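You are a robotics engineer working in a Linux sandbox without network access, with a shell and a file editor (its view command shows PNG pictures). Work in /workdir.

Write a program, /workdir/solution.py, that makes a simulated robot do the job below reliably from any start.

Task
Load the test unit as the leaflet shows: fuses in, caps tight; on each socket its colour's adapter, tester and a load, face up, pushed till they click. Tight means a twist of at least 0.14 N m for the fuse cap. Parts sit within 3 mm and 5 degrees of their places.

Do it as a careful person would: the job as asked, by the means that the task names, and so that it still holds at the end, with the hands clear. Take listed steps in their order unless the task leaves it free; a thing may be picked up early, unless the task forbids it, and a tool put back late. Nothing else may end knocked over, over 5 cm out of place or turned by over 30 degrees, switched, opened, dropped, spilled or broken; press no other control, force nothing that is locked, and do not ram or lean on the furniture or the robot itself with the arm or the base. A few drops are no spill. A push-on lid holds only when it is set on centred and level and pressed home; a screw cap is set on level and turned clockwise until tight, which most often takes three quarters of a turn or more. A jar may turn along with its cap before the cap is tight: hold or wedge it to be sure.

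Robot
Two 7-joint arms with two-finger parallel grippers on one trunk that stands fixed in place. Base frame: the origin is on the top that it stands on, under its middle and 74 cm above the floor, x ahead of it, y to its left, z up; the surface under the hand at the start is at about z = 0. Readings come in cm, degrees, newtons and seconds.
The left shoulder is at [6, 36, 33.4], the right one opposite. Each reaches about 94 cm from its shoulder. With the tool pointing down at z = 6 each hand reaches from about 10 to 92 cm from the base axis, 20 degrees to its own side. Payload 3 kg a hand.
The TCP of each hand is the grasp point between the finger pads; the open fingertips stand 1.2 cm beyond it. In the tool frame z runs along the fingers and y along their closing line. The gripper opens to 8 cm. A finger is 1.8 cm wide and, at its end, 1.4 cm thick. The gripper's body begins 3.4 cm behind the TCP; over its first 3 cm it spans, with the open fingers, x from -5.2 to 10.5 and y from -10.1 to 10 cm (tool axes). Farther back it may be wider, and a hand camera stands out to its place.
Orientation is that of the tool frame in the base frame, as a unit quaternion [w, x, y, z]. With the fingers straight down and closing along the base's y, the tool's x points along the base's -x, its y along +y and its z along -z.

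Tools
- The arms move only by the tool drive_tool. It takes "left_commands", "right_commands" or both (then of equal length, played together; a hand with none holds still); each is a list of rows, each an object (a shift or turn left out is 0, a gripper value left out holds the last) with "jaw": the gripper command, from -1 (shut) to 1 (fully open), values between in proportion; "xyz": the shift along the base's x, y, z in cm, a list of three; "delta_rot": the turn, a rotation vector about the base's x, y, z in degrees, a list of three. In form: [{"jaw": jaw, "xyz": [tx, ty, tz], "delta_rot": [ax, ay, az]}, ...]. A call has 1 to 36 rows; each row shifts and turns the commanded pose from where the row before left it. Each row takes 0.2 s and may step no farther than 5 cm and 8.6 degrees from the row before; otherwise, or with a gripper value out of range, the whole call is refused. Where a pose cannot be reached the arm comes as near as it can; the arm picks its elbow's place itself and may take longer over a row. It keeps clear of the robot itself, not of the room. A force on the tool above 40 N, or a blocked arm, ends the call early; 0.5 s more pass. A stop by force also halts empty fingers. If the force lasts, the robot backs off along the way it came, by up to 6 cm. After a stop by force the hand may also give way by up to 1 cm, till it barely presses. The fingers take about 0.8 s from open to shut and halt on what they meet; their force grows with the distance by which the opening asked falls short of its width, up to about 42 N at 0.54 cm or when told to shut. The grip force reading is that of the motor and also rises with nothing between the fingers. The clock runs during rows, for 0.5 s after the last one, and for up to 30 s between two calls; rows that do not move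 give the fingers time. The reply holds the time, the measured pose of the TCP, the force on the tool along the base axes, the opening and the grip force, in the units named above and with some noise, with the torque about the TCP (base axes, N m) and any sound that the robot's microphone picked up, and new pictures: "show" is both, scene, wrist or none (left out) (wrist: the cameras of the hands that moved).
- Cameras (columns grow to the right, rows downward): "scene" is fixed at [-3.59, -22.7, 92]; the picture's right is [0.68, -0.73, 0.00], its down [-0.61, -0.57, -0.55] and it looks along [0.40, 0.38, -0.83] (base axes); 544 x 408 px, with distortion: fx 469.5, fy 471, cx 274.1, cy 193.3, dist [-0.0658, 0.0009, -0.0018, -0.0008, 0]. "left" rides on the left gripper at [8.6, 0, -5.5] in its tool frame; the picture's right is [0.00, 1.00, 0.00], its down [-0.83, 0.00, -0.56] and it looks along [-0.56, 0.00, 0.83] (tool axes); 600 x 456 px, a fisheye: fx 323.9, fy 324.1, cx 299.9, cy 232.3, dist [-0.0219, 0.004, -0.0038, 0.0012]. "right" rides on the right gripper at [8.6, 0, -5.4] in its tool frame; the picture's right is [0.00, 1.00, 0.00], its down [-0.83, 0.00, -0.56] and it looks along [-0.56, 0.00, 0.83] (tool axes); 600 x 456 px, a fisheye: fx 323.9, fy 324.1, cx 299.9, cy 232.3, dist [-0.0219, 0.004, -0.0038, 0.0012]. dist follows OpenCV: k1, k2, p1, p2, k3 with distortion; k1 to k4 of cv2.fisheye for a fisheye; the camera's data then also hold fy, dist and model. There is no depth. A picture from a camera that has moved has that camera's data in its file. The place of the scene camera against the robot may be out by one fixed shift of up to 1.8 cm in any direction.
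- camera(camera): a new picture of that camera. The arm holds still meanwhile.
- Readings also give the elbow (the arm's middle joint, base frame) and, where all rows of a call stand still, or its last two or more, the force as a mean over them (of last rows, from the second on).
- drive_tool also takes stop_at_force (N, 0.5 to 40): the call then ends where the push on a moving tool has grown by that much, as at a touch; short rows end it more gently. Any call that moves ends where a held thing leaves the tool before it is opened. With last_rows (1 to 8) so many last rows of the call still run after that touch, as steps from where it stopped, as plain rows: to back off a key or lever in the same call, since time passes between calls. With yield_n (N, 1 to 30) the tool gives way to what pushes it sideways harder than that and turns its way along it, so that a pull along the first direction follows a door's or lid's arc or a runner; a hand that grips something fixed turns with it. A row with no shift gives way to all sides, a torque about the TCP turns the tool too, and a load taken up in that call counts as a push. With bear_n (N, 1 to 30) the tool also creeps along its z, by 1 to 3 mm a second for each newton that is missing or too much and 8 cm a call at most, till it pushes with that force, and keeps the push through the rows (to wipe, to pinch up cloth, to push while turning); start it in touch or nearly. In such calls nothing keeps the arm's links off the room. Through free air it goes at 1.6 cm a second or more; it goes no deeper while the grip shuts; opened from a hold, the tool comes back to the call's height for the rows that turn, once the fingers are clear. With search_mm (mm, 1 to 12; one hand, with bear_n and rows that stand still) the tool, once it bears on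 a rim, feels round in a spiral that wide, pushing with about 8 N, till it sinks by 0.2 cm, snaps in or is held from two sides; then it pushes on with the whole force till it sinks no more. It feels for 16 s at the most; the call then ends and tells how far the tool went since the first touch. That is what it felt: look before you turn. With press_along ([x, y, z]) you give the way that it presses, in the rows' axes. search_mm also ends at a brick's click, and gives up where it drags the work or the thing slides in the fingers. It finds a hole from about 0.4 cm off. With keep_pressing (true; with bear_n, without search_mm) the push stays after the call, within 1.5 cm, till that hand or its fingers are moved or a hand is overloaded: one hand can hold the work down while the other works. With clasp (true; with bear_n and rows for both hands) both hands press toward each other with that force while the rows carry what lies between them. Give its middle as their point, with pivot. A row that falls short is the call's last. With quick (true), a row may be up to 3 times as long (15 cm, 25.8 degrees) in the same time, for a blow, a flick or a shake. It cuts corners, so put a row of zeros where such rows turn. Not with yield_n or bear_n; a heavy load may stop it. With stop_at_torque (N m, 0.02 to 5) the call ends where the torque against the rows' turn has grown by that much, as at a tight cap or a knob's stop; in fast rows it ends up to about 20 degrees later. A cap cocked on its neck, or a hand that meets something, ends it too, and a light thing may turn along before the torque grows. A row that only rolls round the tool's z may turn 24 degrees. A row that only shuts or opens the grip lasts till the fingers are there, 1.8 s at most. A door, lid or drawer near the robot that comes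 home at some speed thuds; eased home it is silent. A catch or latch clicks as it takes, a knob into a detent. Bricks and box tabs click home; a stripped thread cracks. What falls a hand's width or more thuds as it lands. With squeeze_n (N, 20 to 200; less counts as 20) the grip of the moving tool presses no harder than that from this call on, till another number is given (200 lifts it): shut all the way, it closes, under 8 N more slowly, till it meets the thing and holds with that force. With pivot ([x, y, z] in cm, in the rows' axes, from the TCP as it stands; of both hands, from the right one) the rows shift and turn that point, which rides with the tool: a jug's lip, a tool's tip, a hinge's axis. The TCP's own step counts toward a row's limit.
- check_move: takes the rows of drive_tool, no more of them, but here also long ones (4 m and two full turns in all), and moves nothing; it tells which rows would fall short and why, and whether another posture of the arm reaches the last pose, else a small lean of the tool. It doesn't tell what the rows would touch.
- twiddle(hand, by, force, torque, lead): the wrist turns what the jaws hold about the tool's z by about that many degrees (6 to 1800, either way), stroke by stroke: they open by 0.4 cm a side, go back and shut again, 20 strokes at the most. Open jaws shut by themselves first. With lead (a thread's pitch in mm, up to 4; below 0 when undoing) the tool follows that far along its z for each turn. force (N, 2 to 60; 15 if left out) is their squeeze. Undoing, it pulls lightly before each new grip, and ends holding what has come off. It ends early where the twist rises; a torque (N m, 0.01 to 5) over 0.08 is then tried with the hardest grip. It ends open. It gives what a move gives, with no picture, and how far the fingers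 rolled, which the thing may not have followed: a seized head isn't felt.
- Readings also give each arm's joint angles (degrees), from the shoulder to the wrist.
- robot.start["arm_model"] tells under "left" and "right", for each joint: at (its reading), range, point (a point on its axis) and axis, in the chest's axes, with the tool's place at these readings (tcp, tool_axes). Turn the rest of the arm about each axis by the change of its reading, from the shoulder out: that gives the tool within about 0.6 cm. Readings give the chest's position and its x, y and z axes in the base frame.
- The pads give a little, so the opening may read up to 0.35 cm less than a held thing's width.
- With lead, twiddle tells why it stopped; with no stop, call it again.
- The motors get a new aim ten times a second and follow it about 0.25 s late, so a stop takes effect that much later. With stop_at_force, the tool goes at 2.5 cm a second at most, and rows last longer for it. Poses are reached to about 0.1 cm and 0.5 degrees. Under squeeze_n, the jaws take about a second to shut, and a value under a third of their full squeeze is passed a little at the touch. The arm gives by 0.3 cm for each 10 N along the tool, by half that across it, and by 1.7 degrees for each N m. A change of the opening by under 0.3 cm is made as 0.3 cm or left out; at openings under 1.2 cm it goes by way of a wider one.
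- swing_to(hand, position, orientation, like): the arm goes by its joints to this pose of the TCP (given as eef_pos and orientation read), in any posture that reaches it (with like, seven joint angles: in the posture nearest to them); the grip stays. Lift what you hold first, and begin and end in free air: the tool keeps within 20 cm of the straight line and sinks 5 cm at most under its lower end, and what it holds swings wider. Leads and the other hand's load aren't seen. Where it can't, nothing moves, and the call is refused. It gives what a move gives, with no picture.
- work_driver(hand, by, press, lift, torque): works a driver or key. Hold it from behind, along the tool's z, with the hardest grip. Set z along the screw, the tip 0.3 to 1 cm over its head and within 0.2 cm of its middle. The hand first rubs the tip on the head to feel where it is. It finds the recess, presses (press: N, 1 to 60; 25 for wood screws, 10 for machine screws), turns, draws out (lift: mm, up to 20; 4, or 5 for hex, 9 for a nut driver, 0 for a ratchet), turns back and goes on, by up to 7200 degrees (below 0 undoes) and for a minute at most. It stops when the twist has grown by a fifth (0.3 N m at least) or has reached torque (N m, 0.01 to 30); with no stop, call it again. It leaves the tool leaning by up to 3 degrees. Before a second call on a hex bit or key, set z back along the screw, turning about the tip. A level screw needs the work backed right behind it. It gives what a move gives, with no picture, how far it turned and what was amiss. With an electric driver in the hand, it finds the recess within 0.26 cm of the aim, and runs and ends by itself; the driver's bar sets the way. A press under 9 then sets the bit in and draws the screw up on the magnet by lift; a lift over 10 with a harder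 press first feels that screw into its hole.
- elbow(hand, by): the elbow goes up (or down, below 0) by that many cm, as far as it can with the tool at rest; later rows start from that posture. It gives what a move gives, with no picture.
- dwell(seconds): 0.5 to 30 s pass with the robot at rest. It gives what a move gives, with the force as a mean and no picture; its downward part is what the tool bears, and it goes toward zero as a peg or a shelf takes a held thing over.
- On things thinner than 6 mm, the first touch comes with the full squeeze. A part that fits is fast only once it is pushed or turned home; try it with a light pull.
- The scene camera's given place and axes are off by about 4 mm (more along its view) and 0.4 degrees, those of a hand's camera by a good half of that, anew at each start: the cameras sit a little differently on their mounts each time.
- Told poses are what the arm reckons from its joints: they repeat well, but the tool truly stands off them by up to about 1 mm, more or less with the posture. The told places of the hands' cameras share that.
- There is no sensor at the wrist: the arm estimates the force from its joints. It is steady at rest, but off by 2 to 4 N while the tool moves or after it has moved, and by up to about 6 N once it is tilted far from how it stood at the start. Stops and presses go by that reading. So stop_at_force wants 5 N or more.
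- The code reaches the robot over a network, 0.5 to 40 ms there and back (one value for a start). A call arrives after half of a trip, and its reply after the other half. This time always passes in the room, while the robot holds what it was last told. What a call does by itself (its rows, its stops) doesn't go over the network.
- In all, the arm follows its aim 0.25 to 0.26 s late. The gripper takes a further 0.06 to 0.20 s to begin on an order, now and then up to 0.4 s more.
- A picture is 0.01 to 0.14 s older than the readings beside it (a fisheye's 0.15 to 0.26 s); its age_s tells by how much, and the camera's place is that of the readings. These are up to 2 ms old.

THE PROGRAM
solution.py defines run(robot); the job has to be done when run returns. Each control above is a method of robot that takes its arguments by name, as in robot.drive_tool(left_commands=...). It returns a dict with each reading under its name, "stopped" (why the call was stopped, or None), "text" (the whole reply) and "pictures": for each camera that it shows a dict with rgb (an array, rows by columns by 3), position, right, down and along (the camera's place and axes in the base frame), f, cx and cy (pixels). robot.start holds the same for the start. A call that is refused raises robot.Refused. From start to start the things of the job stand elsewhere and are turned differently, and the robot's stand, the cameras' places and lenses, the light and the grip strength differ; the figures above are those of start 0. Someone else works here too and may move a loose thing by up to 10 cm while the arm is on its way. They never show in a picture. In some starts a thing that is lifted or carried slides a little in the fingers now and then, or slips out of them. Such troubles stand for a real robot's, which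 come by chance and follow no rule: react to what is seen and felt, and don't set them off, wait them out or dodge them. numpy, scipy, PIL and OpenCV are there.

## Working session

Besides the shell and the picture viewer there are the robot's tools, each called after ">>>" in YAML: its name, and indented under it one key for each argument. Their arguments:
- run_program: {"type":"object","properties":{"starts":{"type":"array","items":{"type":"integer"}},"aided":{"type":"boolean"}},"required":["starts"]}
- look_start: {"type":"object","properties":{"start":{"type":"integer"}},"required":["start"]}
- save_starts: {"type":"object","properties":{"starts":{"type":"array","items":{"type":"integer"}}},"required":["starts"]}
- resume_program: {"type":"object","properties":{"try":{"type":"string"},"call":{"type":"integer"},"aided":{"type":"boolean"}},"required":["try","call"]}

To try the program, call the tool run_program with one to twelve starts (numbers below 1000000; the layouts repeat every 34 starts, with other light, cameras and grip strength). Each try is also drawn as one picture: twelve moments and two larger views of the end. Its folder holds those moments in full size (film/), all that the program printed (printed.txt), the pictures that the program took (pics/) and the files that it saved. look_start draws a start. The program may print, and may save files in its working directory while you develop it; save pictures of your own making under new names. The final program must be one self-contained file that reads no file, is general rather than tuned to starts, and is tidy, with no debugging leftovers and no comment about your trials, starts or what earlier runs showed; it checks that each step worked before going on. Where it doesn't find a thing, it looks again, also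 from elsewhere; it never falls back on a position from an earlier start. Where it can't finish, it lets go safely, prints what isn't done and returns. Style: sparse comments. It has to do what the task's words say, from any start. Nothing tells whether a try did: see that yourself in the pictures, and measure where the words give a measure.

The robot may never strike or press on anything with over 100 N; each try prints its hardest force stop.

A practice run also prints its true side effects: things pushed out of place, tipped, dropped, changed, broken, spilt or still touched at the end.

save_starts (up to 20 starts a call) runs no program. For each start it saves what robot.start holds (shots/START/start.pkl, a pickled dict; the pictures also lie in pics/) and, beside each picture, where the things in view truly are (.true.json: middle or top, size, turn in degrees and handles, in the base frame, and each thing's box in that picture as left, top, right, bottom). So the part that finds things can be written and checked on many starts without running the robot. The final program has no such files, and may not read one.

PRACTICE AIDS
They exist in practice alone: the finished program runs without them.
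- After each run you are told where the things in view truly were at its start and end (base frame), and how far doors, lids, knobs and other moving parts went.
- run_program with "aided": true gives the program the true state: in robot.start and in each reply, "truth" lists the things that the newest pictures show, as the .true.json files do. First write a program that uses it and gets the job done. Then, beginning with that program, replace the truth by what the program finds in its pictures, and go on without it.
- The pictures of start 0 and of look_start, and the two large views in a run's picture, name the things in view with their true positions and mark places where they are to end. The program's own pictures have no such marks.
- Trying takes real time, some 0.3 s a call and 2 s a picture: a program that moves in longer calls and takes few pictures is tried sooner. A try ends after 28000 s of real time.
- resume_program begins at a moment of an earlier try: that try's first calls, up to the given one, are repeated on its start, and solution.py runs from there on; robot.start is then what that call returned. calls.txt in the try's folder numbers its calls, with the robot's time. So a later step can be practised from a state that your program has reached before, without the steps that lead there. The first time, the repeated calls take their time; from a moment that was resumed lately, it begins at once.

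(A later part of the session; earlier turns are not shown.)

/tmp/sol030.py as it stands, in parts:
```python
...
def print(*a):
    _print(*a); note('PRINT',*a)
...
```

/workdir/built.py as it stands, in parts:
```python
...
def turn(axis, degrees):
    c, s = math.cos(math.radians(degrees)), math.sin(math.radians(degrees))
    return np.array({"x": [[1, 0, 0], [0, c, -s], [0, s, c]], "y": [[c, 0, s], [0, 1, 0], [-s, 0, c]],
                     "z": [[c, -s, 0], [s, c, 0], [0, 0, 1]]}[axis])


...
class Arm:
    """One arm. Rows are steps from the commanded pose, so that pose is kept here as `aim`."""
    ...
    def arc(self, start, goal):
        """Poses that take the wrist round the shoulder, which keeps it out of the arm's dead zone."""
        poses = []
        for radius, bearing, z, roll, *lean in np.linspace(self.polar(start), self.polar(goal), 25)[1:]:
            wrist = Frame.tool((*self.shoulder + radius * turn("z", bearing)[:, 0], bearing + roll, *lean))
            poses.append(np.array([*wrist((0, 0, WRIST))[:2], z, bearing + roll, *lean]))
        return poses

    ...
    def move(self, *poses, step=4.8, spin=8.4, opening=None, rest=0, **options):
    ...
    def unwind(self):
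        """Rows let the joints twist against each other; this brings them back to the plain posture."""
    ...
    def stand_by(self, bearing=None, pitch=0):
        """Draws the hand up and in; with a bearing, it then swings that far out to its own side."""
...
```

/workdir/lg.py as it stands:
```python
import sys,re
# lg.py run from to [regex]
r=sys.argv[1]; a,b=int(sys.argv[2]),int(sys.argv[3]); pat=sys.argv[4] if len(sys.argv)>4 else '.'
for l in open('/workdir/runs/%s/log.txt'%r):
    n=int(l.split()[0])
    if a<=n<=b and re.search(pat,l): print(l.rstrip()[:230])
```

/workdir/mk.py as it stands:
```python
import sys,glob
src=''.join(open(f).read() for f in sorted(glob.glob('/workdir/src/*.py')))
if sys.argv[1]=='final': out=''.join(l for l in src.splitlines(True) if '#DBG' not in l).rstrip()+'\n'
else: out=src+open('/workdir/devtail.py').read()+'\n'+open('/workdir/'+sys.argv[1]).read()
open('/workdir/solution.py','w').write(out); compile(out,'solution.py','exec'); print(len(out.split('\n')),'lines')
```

```bash
cd /workdir && cat runs/032_start9/log.txt | head -12; cat > t34.py <<'EOF'
import json,re,collections
D=json.load(open('runs/032_start9/probe.json'))
T=collections.defaultdict(list); reasons=collections.Counter()
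for b,p,roll,z,n,t in D:
    m=re.findall(r'row (\d+): ([^;]*); short by ([\d.]+)',t)
    if not m: s='  ok  '
    else:
        row,why,sh=m[0]; reasons[why]+=1
        s='%5.1f%s'%(6+float(sh),'B' if 'body' in why else 'j' if 'joint' in why else '?') if int(row)==n+1 else ' r%d/%d '%(int(row),n)
    T[b,p,z].append(s)
print(reasons)
for k,v in T.items(): print('%3d %4d %4.1f'%k,' '.join(v))
EOF
python3 t34.py
```

```text
4 7 home [40.97 -35.97 20.01 0 0 0] [-1 -21.7 1.2 163.6 0.7 38.2 -0.4] 45.00 164.00
112 15 home [41 -35.97 20.02 169.93 0.16 -0.01] [1.6 -21.8 -1.7 163.6 -1.1 37.9 -169.1] 45.00 164.00
220 22 home [12.09 -1.57 19.95 80.02 -0.17 -0.04] [73.2 -21.9 7.7 163.8 4.4 37.8 -3.1] 45.00 164.00
257 28 home [12.03 -1.53 19.97 -109.97 -0.02 -0.11] [100.5 -23.1 -23 163.2 -14 39.1 -159.9] 45.00 164.00
292 28 PRINT end t=28.1 cpu=1 calls=292
Counter({"the arm would meet the robot's body": 208, 'joint 4 at its end (1 is at the shoulder)': 57, 'joint 4, 7 at its end (1 is at the shoulder)': 11, 'joint 1, 4 at its end (1 is at the shoulder)': 2, 'joint 1, 4, 7 at its end (1 is at the shoulder)': 2})
  0   25  1.7  17.5j  15.9B  17.5B  17.8B  17.5B  15.4B  17.4B
  0   25  3.5  17.5j  15.9j  17.1B  19.1j  17.0B  16.5B  18.0j
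  0   25  7.0  19.1j  17.5B  16.6B  16.6B  17.3B  18.5B  20.3B
  0   35  1.7  15.7B  14.6B  15.4B  15.2B  15.2B  14.4B  16.6B
  0   35  3.5  16.8j  15.8j  15.3j  15.2B  15.3j  15.8j  16.9j
  0   35  7.0  15.8j  14.0B  12.5B  12.8B  13.6B  14.4B  17.0B
  0   45  1.7  14.9B  13.5B  13.6B  13.5B  13.6B  13.2B  15.9B
  0   45  3.5  15.4B  14.0B  13.6B  13.5B  13.6B  14.4B  15.9B
  0   45  7.0  15.5j  14.0j  12.5j  12.1j  12.6j  14.5B  15.9j
  0   55  1.7  14.1B  12.1B  11.9B  11.6B  12.0B  12.5B  15.2B
  0   55  3.5  15.5B  14.0B  12.1B  11.6B  12.6B  14.5B  15.6B
  0   55  7.0  15.5B  14.0B  12.1B  11.1B  12.6B  14.5B  15.6B
  0   65  1.7  13.8B  11.2B  10.0B   9.7B  10.2B  12.1B  14.5B
  0   65  3.5  15.5B  14.0B  12.1B  11.1B  12.6B  14.5B  15.6B
  0   65  7.0  15.5B  14.0B  12.1B  11.1B  12.6B  14.5B  15.6B
  0  -25  1.7  16.8j  14.7j  15.6j  16.7j  17.5B  17.5B  17.5j
  0  -25  3.5  17.6j  15.9j  16.4j  19.1j  18.9j  19.4j  19.8j
  0  -25  7.0  19.5j  17.5j  17.5j  20.1j  20.4j  20.9j  r4/4 
  0  -35  1.7  15.6B  12.5B  12.2B  12.6j  13.5B  13.9B  16.7B
  0  -35  3.5  16.8j  13.6B  12.7j  15.1j  15.3j  15.8j  16.8j
  0  -35  7.0  15.7j  14.0j  13.9j  16.1j  16.5j  17.5j  19.3j
  0  -45  1.7  14.9B  12.1B  11.0B  10.7B  11.2B  12.9B  16.0B
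  0  -45  3.5  15.4B  14.0B  12.1B  11.0j  12.6B  14.4B  16.0B
  0  -45  7.0  15.5j  14.0j  12.5j  12.1j  12.6j  14.5B  16.0j
  0  -55  1.7  14.1B  11.7B   9.7B   9.5B  10.4B  12.5B  15.2B
  0  -55  3.5  15.5B  14.1B  12.2B  11.1B  12.7B  14.5B  15.6B
  0  -55  7.0  15.5B  14.1B  12.2B  11.1B  12.7B  14.5B  15.6B
  0  -65  1.7  13.8B  11.1B   8.9B   8.4B   9.9B  12.1B  14.6B
  0  -65  3.5  15.5B  14.0B  12.1B  11.1B  12.6B  14.5B  15.6B
  0  -65  7.0  15.5B  14.0B  12.1B  11.1B  12.6B  14.5B  15.6B
 80   25  3.5  17.7j  15.9j  17.1B  17.4B  18.9j  19.3B  19.8j
 80   35  3.5  16.8j  15.9j  15.4j  r2/3   15.5B  17.9B  r4/4 
 80   45  3.5  16.0B  14.6B  13.9B  r2/3   r2/3   r4/4   r3/4 
 80   55  3.5  15.8B  14.6B  12.8B  r3/4   r3/4   r2/4   r4/5 
 80   65  3.5  15.8B  14.6B  r4/4   r3/4   r3/4   r2/5   r2/5 
 80  -25  3.5  17.8j  16.9j  16.5j  17.6j  19.5j  r4/4   r4/4 
 80  -35  3.5  16.6B  14.4B  12.8j  r2/3   r2/3   r3/4   r4/5 
 80  -45  3.5  16.0B  14.5B  12.8B  r2/3   r3/4   r3/4   r3/5 
 80  -55  3.5  15.8B  14.6B  12.8B  r3/4   r2/4   r2/4   r3/5 
 80  -65  3.5  15.9B  14.6B  r4/4   r3/4   r2/4   r3/5   r2/5 
```

```bash
cd /workdir && cat > e5.py <<'EOF'
import re,json
def main(robot):
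    arm=Arm(robot,'right'); Arm(robot,'left').stand_by(35); arm.stand_by(); out=[]
    for bearing in (0,-50,35,89):
        home=np.r_[arm.shoulder[:2]+35*turn('z',min(bearing,45))[:2,0],20,min(bearing,45),0,0]
        for _ in range(2):
            arm.move(*arm.arc(arm.pose,home),rest=1); arm.unwind()
        for pitch in (45,50,55,60,65) if bearing in(0,89) else (55,):
          for roll in (-40,-20,0,20,40) if bearing<80 else (-50,-40,-30,-20,-10):
            for z in ((1.4,1.8,2.2,2.6,3.0,3.4,12,20) if bearing==0 else (1.8,2.4,3.4)):
                yaw=bearing+roll; h=turn('z',bearing)[:2,0]
                P=[np.r_[arm.shoulder[:2]+r*h,z,yaw,pitch,0] for r in (17,6)]
                P=[P[0]+np.r_[8*turn('z',min(yaw,40))[:2,0],6,0,0,0]]+P
                rows=arm.rows(P[:2],15,25); n=len(rows); rows.append({'xyz':(P[2]-P[1])[:3].tolist()})
                t=robot.check_move(right_commands=rows)['text']
                out.append((bearing,pitch,roll,z,n,t))
    json.dump(out,open('probe.json','w'))
EOF
python3 mk.py e5.py; sed -i 's#032_start9#033_start9#' t34.py
```

```text
1437 lines
```

>>> run_program:
  starts: [9]
  aided: true

```text
start 9: the program ran to its end; ended at 19 s after 315 calls; force stops 0; side effects: none; picture: runs/033_start9/film.png
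truly, at the start (base frame, cm): cartridge fuse middle [24.9, -22.1, 1.9], turned -160.0 degrees; cartridge fuse middle [37.4, -25.9, 1.9], turned -25.0 degrees; cartridge fuse middle [43.9, -11.3, 1.9], turned -20.0 degrees; power adapter middle [38.0, -0.2, 1.6], turned -85.0 degrees; usb tester middle [29.6, -51.9, 0.8], turned -76.0 degrees; load resistor middle [26.1, -43.7, 1.0], turned -88.0 degrees; fuse cap middle [12.1, -5.4, 1.4], turned 13.0 degrees; power adapter middle [27.4, 0.7, 1.6], turned -90.0 degrees; usb tester middle [20.8, -35.0, 0.8], turned -61.0 degrees; load resistor middle [38.4, -52.3, 1.0], turned -65.0 degrees; fuse cap middle [33.2, -12.0, 1.4], turned 178.0 degrees; power adapter middle [38.4, 7.0, 1.6], turned -87.0 degrees; usb tester middle [36.3, -44.4, 0.8], turned -79.0 degrees; load resistor middle [43.2, -38.8, 1.0], turned -90.0 degrees; fuse cap middle [39.2, -33.2, 1.4], turned -71.0 degrees; power adapter middle [29.2, 6.9, 1.6], turned -91.0 degrees
truly, at the end (base frame, cm): cartridge fuse middle [24.9, -22.1, 1.9], turned -160.0 degrees; cartridge fuse middle [37.4, -25.9, 1.9], turned -25.0 degrees; cartridge fuse middle [43.9, -11.3, 1.9], turned -20.0 degrees; power adapter middle [38.0, -0.2, 1.6], turned -85.0 degrees; usb tester middle [29.6, -51.9, 0.8], turned -76.0 degrees; load resistor middle [26.1, -43.7, 1.0], turned -88.0 degrees; fuse cap middle [12.1, -5.4, 1.4], turned 13.0 degrees; power adapter middle [27.4, 0.7, 1.6], turned -90.0 degrees; usb tester middle [20.8, -35.0, 0.8], turned -61.0 degrees; load resistor middle [38.4, -52.3, 1.0], turned -65.0 degrees; fuse cap middle [33.2, -12.0, 1.4], turned 178.0 degrees; power adapter middle [38.4, 7.0, 1.6], turned -87.0 degrees; usb tester middle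 [36.3, -44.4, 0.8], turned -79.0 degrees; load resistor middle [43.2, -38.8, 1.0], turned -90.0 degrees; fuse cap middle [39.2, -33.2, 1.4], turned -71.0 degrees; power adapter middle [29.2, 6.9, 1.6], turned -91.0 degrees
end t=17.9 cpu=1 calls=315
```

```bash
cd /workdir && python3 t34.py
```

```text
Counter({"the arm would meet the robot's body": 284, 'joint 4 at its end (1 is at the shoulder)': 21})
  0   45  1.4  13.5B  13.6B  13.5B  13.6B  13.3B
  0   45  1.8  13.5B  13.6B  13.5B  13.6B  13.3B
  0   45  2.2  13.5B  13.6B  13.5B  13.6B  13.3B
  0   45  2.6  13.5B  13.6B  13.5B  13.6B  13.6B
  0   45  3.0  13.5B  13.6B  13.5B  13.6B  13.9B
  0   45  3.4  13.9B  13.6B  13.5B  13.6B  14.4B
  0   45 12.0  14.4j  13.4j  12.9j  13.4j  14.6j
  0   45 20.0  13.0j  12.0j  11.5j  12.0j  10.4j
  0   50  1.4  12.9B  12.9B  12.6B  12.9B  12.7B
  0   50  1.8  12.9B  12.9B  12.6B  12.9B  12.9B
  0   50  2.2  12.9B  12.9B  12.6B  12.9B  13.2B
  0   50  2.6  13.0B  12.9B  12.6B  12.9B  13.6B
  0   50  3.0  13.5B  12.9B  12.6B  12.9B  14.1B
  0   50  3.4  13.9B  12.9B  12.6B  12.9B  14.4B
  0   50 12.0  14.1B  12.3B  11.1B  12.7B  14.6B
  0   50 20.0  11.8j  10.5j  10.1j  10.5j  12.0j
  0   55  1.4  12.1B  12.0B  11.7B  12.0B  12.3B
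  0   55  1.8  12.1B  12.0B  11.7B  12.0B  12.7B
  0   55  2.2  12.4B  12.0B  11.7B  12.0B  13.0B
  0   55  2.6  13.0B  12.0B  11.7B  12.0B  13.6B
  0   55  3.0  13.6B  12.0B  11.7B  12.3B  14.1B
  0   55  3.4  14.1B  12.3B  11.7B  12.7B  14.6B
  0   55 12.0  14.1B  12.3B  11.2B  12.7B  14.6B
  0   55 20.0  10.6j   9.1j   8.6B   9.1j  10.4j
  0   60  1.4  11.3B  11.0B  10.7B  11.0B  12.0B
  0   60  1.8  11.7B  11.0B  10.7B  11.0B  12.4B
  0   60  2.2  12.4B  11.0B  10.7B  11.0B  13.0B
  0   60  2.6  13.2B  11.3B  10.7B  11.8B  13.6B
  0   60  3.0  13.9B  12.0B  10.9B  12.6B  14.4B
  0   60  3.4  14.1B  12.3B  11.0B  12.7B  14.6B
  0   60 12.0  14.1B  12.3B  11.0B  12.7B  14.6B
  0   60 20.0  10.6B   8.9B   7.3j   8.3j  10.3B
  0   65  1.4  10.6B  10.1B   9.8B  10.3B  11.7B
  0   65  1.8  11.5B  10.1B   9.8B  10.3B  12.3B
  0   65  2.2  12.4B  10.4B   9.8B  11.0B  13.0B
  0   65  2.6  13.3B  11.3B  10.4B  12.0B  13.8B
  0   65  3.0  13.9B  12.1B  11.0B  12.6B  14.4B
  0   65  3.4  14.1B  12.1B  11.0B  12.7B  14.6B
  0   65 12.0  14.1B  12.1B  11.0B  12.7B  14.6B
  0   65 20.0  10.6B   8.9B   7.5B   8.3B  10.3B
-50   55  1.8  11.5B  11.2B  11.0B  11.3B  12.1B
-50   55  2.4  12.0B  11.2B  11.0B  11.3B  12.7B
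-50   55  3.4  13.3B  11.5B  11.0B  12.1B  13.9B
 35   55  1.8  12.6B  12.3B  12.0B  12.3B  12.7B
 35   55  2.4  13.3B  12.3B  12.0B  12.3B  13.5B
 35   55  3.4  14.6B  12.6B  12.0B  12.9B  14.7B
 89   45  1.8  14.1B  13.5B  13.8B  13.9B  13.8B
 89   45  2.4  14.4B  13.5B  13.8B  13.9B  13.8B
 89   45  3.4  15.2B  14.4B  13.8B  13.9B  13.8B
 89   50  1.8  13.9B  12.9B  13.0B  13.0B  12.9B
 89   50  2.4  14.3B  13.5B  13.0B  13.0B  12.9B
 89   50  3.4  15.3B  14.6B  13.6B  13.0B  12.9B
 89   55  1.8  13.8B  12.7B  12.3B  12.1B  12.0B
 89   55  2.4  14.3B  13.4B  12.4B  12.1B  12.0B
 89   55  3.4  15.3B  14.7B  13.8B  12.7B  12.0B
 89   60  1.8  13.6B  12.6B  11.5B  11.3B  11.0B
 89   60  2.4  14.3B  13.4B  12.4B  11.5B  11.0B
 89   60  3.4  15.3B  14.7B  13.8B  12.7B  12.1B
 89   65  1.8  13.5B  12.4B  11.2B  10.4B  10.1B
 89   65  2.4  14.3B  13.4B  12.4B  11.5B  10.7B
 89   65  3.4  15.3B  14.7B  13.8B  12.7B  12.0B
```

```bash
cd /workdir && python3 lg.py 030_start0 660 893 | grep -v -E " (sight|below|seen|shut) " | cut -c1-190 | grep -B7 -A2 -E "PRINT|LOST" | head -70; grep -h LOST runs/030*/log.txt; python3 lg.py 030_start11 640 660 | cut -c1-150
```

```text
663 935 low 0.99 [-0.16 -0.04 -0.01] 0.02
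667 940 ODD stopped in row 3 (left hand): the held thing left the tool; the commanded pose is now the measured one
667 940 LOST load [-13.95 -9.61 13.03]
667 940 PRINT green channel, tester: the load slipped out
687 962 stock 6 {}
687 962 pick load [-12.34 -11.62] 0.90 [-2.4 0 0.5 0 0 0] 4.30 True
--
775 1095 pick load [-21.5 -22.5] 1.08 [-2.4 0 0.59 0 15 0] 4.30 True
779 1102 low 0.88 [0.06 0 0.07] -0.28
785 1111 hand 0.68 [0.02 0.57]
789 1118 push [-10.78 3.68 3.24] snap  the force on the tool changed by as muc
789 1118 at load [-0.15 0.03 -0.03]
794 1122 pick load [-8.48 -29.23] 1.22 [-2.4 0 0.5 0 0 0] 4.30 True
798 1129 low 0.97 [-0.12 -0.08 0.1] -0.28
800 1131 PRINT green channel, load: something is in the hand's way
820 1153 stock 2 {}
820 1153 pick load [10.17 -32.22] 7.49 [-2.4 0 0.68 180 45 0] 4.30 False
822 1170 ODD stopped (left hand): the force on the tool passed its limit at 43 N (the readings are from after the stop); the commanded pose is now the measured one
822 1170 PRINT blue channel, load: the arm stopped: stopped (left hand): the force on the tool passed its limit
823 1170 pick load [10.17 -32.22] 7.49 [-2.4 0 0.68 180 45 0] 4.30 False
827 1179 low 0.80 [-0.02 0.23 0.02] -0.16
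--
868 1242 hand 0.16 [-0.04 1.22]
868 1242 put load [-21 -12] -0.08
872 1248 pick load [-23 -12] 0.74 [-2.4 0 0.5 0 0 0] 4.30 True
877 1259 low 0.95 [-0.12 0.19 0.08] 0.20
883 1266 hand 0.92 [-0 0.24]
887 1273 push [-10.79 -11.29 3.27] snap  the force on the tool changed by as muc
887 1273 at load [-0.15 0 0.06]
893 1278 PRINT The test unit is loaded.
893 1278 PRINT end t=1277.8 cpu=91 calls=893
563 794 LOST blue adapter [-13.22 -0.01 12.98]
667 940 LOST load [-13.95 -9.61 13.03]
611 857 LOST load [-13.74 -9.91 13.01]
544 775 LOST blue adapter [-16.04 27.82 12.94]
640 906 low 0.58 [0.02 -0.07 0.03] -0.47
643 909 shut 2.76 -2.41 0.52
646 912 sight 0.58 [-0.11 -0.02 0.06] 0.08
646 912 hand 0.38 [-0.21 7.49]
646 912 below 0.95 [-0.11 0.05 -0] -0.19
650 919 push [-10.75 -3.81 3.12] None
650 919 at load [0.02 -0.1 -0.11]
651 921 push [-8.65 -3.75 3.4] None
656 926 sight 1.00 [0.02 -0 0.03] 0.02
656 926 seen 0.14 [-0.09 0.1 -0]
656 926 PRINT green channel, load: the load is not in its place
```

```bash
cd /workdir && ls && wc -l src/*.py && cat mk.py && cat src/a_head.py src/b_view.py
```

```text
__pycache__
a.txt
b.txt
ba.pkl
ba.py
base.py
base2.py
built.py
cal.pkl
det
devtail.py
dist.py
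e1.py
e2.py
e3.py
e4.py
e5.py
fa.npy
fb.npy
fitunit.py
full.py
ik2.py
kin.py
kin2.py
ld.py
lg.py
lst.py
m2.py
meas.py
mk.py
pics
runs
shots
solution.py
src
src_v1
start0
t1.py
t10.py
t11.py
t12.py
t13.py
t14.py
t15.py
t16.py
t17.py
t18.py
t19.py
t2.py
t20.py
t21.py
t22.py
t23.py
t24.py
t25.py
t26.py
t27.py
t28.py
t29.py
t3.py
t30.py
t31.py
t32.py
t33.py
t34.py
t4.py
t5.py
t6.py
t6c.py
t7.py
t8.py
t9.py
tools.py
unitfit.pkl
v
vis.py
   92 src/a_head.py
  134 src/b_view.py
  156 src/c_shape.py
  158 src/d_parts.py
  108 src/e_room.py
  133 src/m_arm.py
  158 src/n_plan.py
  435 src/p_job.py
 1374 total
import sys,glob
src=''.join(open(f).read() for f in sorted(glob.glob('/workdir/src/*.py')))
if sys.argv[1]=='final': out=''.join(l for l in src.splitlines(True) if '#DBG' not in l).rstrip()+'\n'
else: out=src+open('/workdir/devtail.py').read()+'\n'+open('/workdir/'+sys.argv[1]).read()
open('/workdir/solution.py','w').write(out); compile(out,'solution.py','exec'); print(len(out.split('\n')),'lines')
"""Loads the adapter test unit: fuses, caps, adapters, testers and loads, in that order.

Lengths are in cm and angles in degrees. A tool pose is (x, y, z, yaw, pitch, bank). With all angles
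0 the fingers point down and close along y; pitch leans the wrist away from the hand's camera, bank to the side.
"""
import collections
import functools
import itertools
import math

import cv2
import numpy as np
from scipy import ndimage
from scipy.spatial.transform import Rotation, Slerp

COLOURS = ("red", "yellow", "green", "blue")
HUES = {"red": (357, 14), "yellow": (48, 13), "green": (135, 35), "blue": (222, 20), "gold": (41, 12)}
DOWN = np.diag([-1.0, 1.0, -1.0])
CAMERA_IN_TOOL = np.array([8.6, 0.0, -5.45])
WRIST = 21.0

# The unit's frame lies on the table, under the middle of the row of socket faces; x points into it.
CHANNEL_Y = (11.25, 3.75, -3.75, -11.25)
PORT_Z = 3.18
HOLDER_X = 4.7
HOLDER_Z = 6.48


class Failed(Exception):
    pass


def turn(axis, degrees):
    c, s = math.cos(math.radians(degrees)), math.sin(math.radians(degrees))
    return np.array({"x": [[1, 0, 0], [0, c, -s], [0, s, c]], "y": [[c, 0, s], [0, 1, 0], [-s, 0, c]],
                     "z": [[c, -s, 0], [s, c, 0], [0, 0, 1]]}[axis])


def wrap(degrees, period=360):
    return (degrees + period / 2) % period - period / 2


def ramp(value, low, high):
    return np.clip((value - low) / (high - low), 0, 1)


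def unit_vector(v):
    return v / (np.linalg.norm(v, axis=-1, keepdims=True) + 1e-12)


def grid(*axes):
    return np.stack(np.meshgrid(*axes, indexing="ij"), -1)


class Frame:
    """A rigid pose; calling it maps local points to the parent's axes."""

    def __init__(self, origin=(0, 0, 0), axes=np.eye(3)):
        self.origin, self.axes = np.array(origin, float), np.array(axes, float)

    @staticmethod
    def flat(x, y, z=0.0, yaw=0.0):
        return Frame((x, y, z), turn("z", yaw))

    @staticmethod
    def tool(pose):
        return Frame(pose[:3], turn("z", pose[3]) @ turn("y", pose[4]) @ turn("x", pose[5]) @ DOWN)

    def __call__(self, points):
        return np.asarray(points) @ self.axes.T + self.origin

    def __matmul__(self, other):
        return Frame(self(other.origin), self.axes @ other.axes)

    def inverse(self):
        return Frame(-self.origin @ self.axes, self.axes.T)

    def local(self, points):
        return (np.asarray(points) - self.origin) @ self.axes

    def nudged(self, step):
        return self @ Frame(step[:3], Rotation.from_rotvec(step[3:6], degrees=True).as_matrix())

    @property
    def yaw(self):
        return np.degrees(np.arctan2(self.axes[1, 0], self.axes[0, 0]))

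    @property
    def tilt(self):
        return np.degrees(np.arccos(np.clip(self.axes[2, 2], -1, 1)))


class View:
    """A picture, white-balanced, with its camera and a mask of the pixels that the hand leaves free."""

    def __init__(self, picture, opening=8.0, mount=Frame()):
        self.told = Frame(picture["position"], np.transpose([picture[k] for k in ("right", "down", "along")]))
        self.camera = self.told @ mount
        self.focal = np.array([picture["f"], picture["fy"]])
        self.centre = np.array([picture["cx"], picture["cy"]])
        self.dist = picture["dist"]
        self.fisheye = picture["model"] == "fisheye"
        rgb = picture["rgb"].astype(np.float32)
        self.free = self.hand_mask(rgb.shape[:2], opening)
        table = self.pixel(grid(np.arange(8, 62), np.arange(-70, 70), [0])[:, :, 0])
        table = self.sample(rgb, table)[self.sees(table)]
        table = table[(np.ptp(table, axis=1) < 0.3 * table.max(1)) & (table.min(1) > 40)]
        if len(table) > 50:
            rgb *= 140 / np.median(table.mean(1)) / np.median(table / table.mean(1, keepdims=True), 0)
        self.rgb = cv2.GaussianBlur(rgb, (0, 0), 0.6)
        self.maps = {}

    def pixel(self, points, camera=None):
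        return self.lens((camera or self.camera).local(points))

    def lens(self, points):
        k, xy, depth = self.dist, points[..., :2], points[..., 2]
        radius = np.sqrt(xy[..., 0] ** 2 + xy[..., 1] ** 2) + 1e-9
        if self.fisheye:
            a = np.arctan2(radius, depth)
            scale = a * (1 + a * a * (k[0] + a * a * (k[1] + a * a * (k[2] + a * a * k[3])))) / radius
        else:
            a = np.minimum(radius / np.maximum(depth, 1e-3), 1.5)
            scale = a * (1 + a * a * (k[0] + a * a * k[1])) / radius
        return xy * scale[..., None] * self.focal + self.centre

    def hand_mask(self, shape, opening):
        """2 where the hand leaves the view free, 1 at the fingers and 0 elsewhere."""
        free = np.full(shape, 2, np.uint8)
        if self.fisheye:
            camera = Frame(CAMERA_IN_TOOL, turn("y", -34.25) @ turn("z", 90))
            for low, high in hand_boxes(opening)[:4]:
                box = grid(*[np.linspace(a - 0.1, b + 0.1, 7) for a, b in zip(low, high)]).reshape(-1, 3)
                cv2.fillConvexPoly(free, cv2.convexHull(self.pixel(box, camera).astype(np.int32)), 1)
            edge = self.pixel(np.linspace((1.5, -14, -3.3), (1.5, 14, -3.3), 30), camera)
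            cv2.fillPoly(free, [np.vstack([edge, [[900, 900], [-300, 900]]]).astype(np.int32)], 0)
            rows, columns = np.indices(shape)
            free[np.hypot(columns - self.centre[0], rows - self.centre[1]) > 335] = 0
        free[[0, 1, -2, -1]] = free[:, [0, 1, -2, -1]] = 0
        return free

    def sees(self, pixels, level=2):
        return self.sample(self.free, pixels) >= level

    def colour(self, name):
        """How much each pixel has the named colour, from 0 to 255."""
        if not self.maps:
            hue, saturation, value = cv2.split(cv2.cvtColor(self.rgb, cv2.COLOR_RGB2HSV))
            saturation *= value / (value + 8)
            maps = {key: ramp(saturation, 0.3, 0.5) * ramp(abs(wrap(hue - middle)), 1.5 * width, width)
                    for key, (middle, width) in HUES.items()}
            maps["dark"] = ramp(value, 120, 45) * ramp(saturation, 0.5, 0.35)
            grey = cv2.GaussianBlur(self.rgb.mean(2), (0, 0), 1)
            around = np.min([cv2.dilate(grey, cv2.circle(np.zeros((2 * r + 1,) * 2, np.uint8), (r, r), r, 1))
                             for r in (7, 10, 13)], 0)
            maps["glint"] = ramp(grey / (around + 1), 1.0, 1.15) * ramp(saturation, 0.3, 0.2) * ramp(grey, 80, 120)
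            around = np.float32(cv2.medianBlur(np.uint8(grey.clip(0, 255)), 27))
            maps["plain"] = ramp(value, 40, 60) * ramp(saturation, 0.35, 0.22)
            maps["speck"] = ramp(abs(grey - around) / (around + 20), 0.03, 0.15) * maps["plain"]
            maps["bare"] = ramp(saturation, 0.2, 0.12) * ramp(abs(value - 130), 60, 45) * (1 - maps["speck"])
            self.maps = {key: np.uint8(255 * image) for key, image in maps.items()}
        return self.maps[name]

    @staticmethod
    def sample(image, pixels):
        if not pixels.size:
            return np.zeros(pixels.shape[:-1] + image.shape[2:], image.dtype)
        flat = np.float32(pixels).reshape(-1, pixels.shape[-2], 2)
        return cv2.remap(image, flat, None, cv2.INTER_LINEAR).reshape(pixels.shape[:-1] + image.shape[2:])


def hand_boxes(opening):
    """The hand as boxes (low and high corner) in tool axes: fingers, body, block and camera."""
    half, boxes = opening / 2, []
    for side in (-1, 1):
        for inner, outer, back, front, x in ((0, 1.4, -1.0, 1.2, 0.9), (0.8, 2.6, -3.4, -1.0, 1.1)):
            ys = sorted((side * (half + inner), side * (half + outer)))
            boxes.append(((-x, ys[0], back), (x, ys[1], front)))
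    return boxes + [((-1.6, -10.1, -5.4), (1.6, 10.1, -3.4)), ((-2.6, -10.1, -10.4), (2.6, 10.1, -5.4)),
                    ((-5.2, -1.5, -9.0), (-2.6, 1.5, -4.8)), ((7.0, -1.5, -8.2), (11.0, 1.5, -4.1)),
                    ((2.6, -1.5, -9.4), (7.0, 1.5, -6.6))]


def plan_view(views, name, points):
    """The mean of a colour map over the views that see the given points; near views count more."""
    total, weights = 0, 1e-3
    for view in views:
        pixels = view.pixel(points)
        weight = np.float32(view.sees(pixels) * (900 / ((points - view.camera.origin) ** 2).sum(-1)) ** 1.5)
        total, weights = total + view.sample(view.colour(name), pixels) * weight, weights + weight
    return total / (255 * weights)


def stamp(boxes, yaw, cell):
    """A kernel that takes the weighted means over boxes (weight, x0, x1, y0, y1), turned by yaw."""
    n = int(max(np.hypot(max(-x0, x1), max(-y0, y1)) for _, x0, x1, y0, y1 in boxes) / cell) + 1
    x, y = np.moveaxis(grid(*[np.arange(-n, n + 1) * cell] * 2) @ turn("z", yaw)[:2, :2], -1, 0)
    kernel = np.zeros(x.shape, np.float32)
    for weight, x0, x1, y0, y1 in boxes:
        inside = ramp(np.minimum.reduce([x - x0, x1 - x, y - y0, y1 - y]), -cell / 2, cell / 2)
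        kernel += weight * inside / inside.sum()
    return kernel


# The colour patch on each socket and the label behind each holder: x from, x to, half width, height.
UNIT_MARKS = ((0.22, 1.66, 2.485, 5.32), (6.56, 7.94, 2.82, 5.82))


def find_unit(views):
    """A score up to 1 and the unit's rough frame, from its eight colour marks."""
    cell, best = 0.4, (0, None)
    xs, ys = np.arange(20, 75, cell), np.arange(-70, 70, cell)
    layers = [[plan_view(views, name, grid(xs, ys, [z])[:, :, 0]) for name in COLOURS] for *_, z in UNIT_MARKS]
    for yaw in range(-30, 31, 3):
        score = 0
        for maps, (x0, x1, half, _) in zip(layers, UNIT_MARKS):
            for layer, y in zip(maps, CHANNEL_Y):
                boxes = [(1, x0, x1, y - half, y + half), (-0.5, x1 + 0.6, x1 + 2.4, y - half, y + half),
                         (-0.5, x0 - 2.4, x0 - 0.6, y - half, y + half)]
                score = score + ramp(cv2.filter2D(layer, -1, stamp(boxes, yaw, cell)), 0, 1) / 8
        i, j = np.unravel_index(score.argmax(), score.shape)
        if score[i, j] > best[0]:
            best = (score[i, j], Frame.flat(xs[i], ys[j], 0, yaw))
    return best
```

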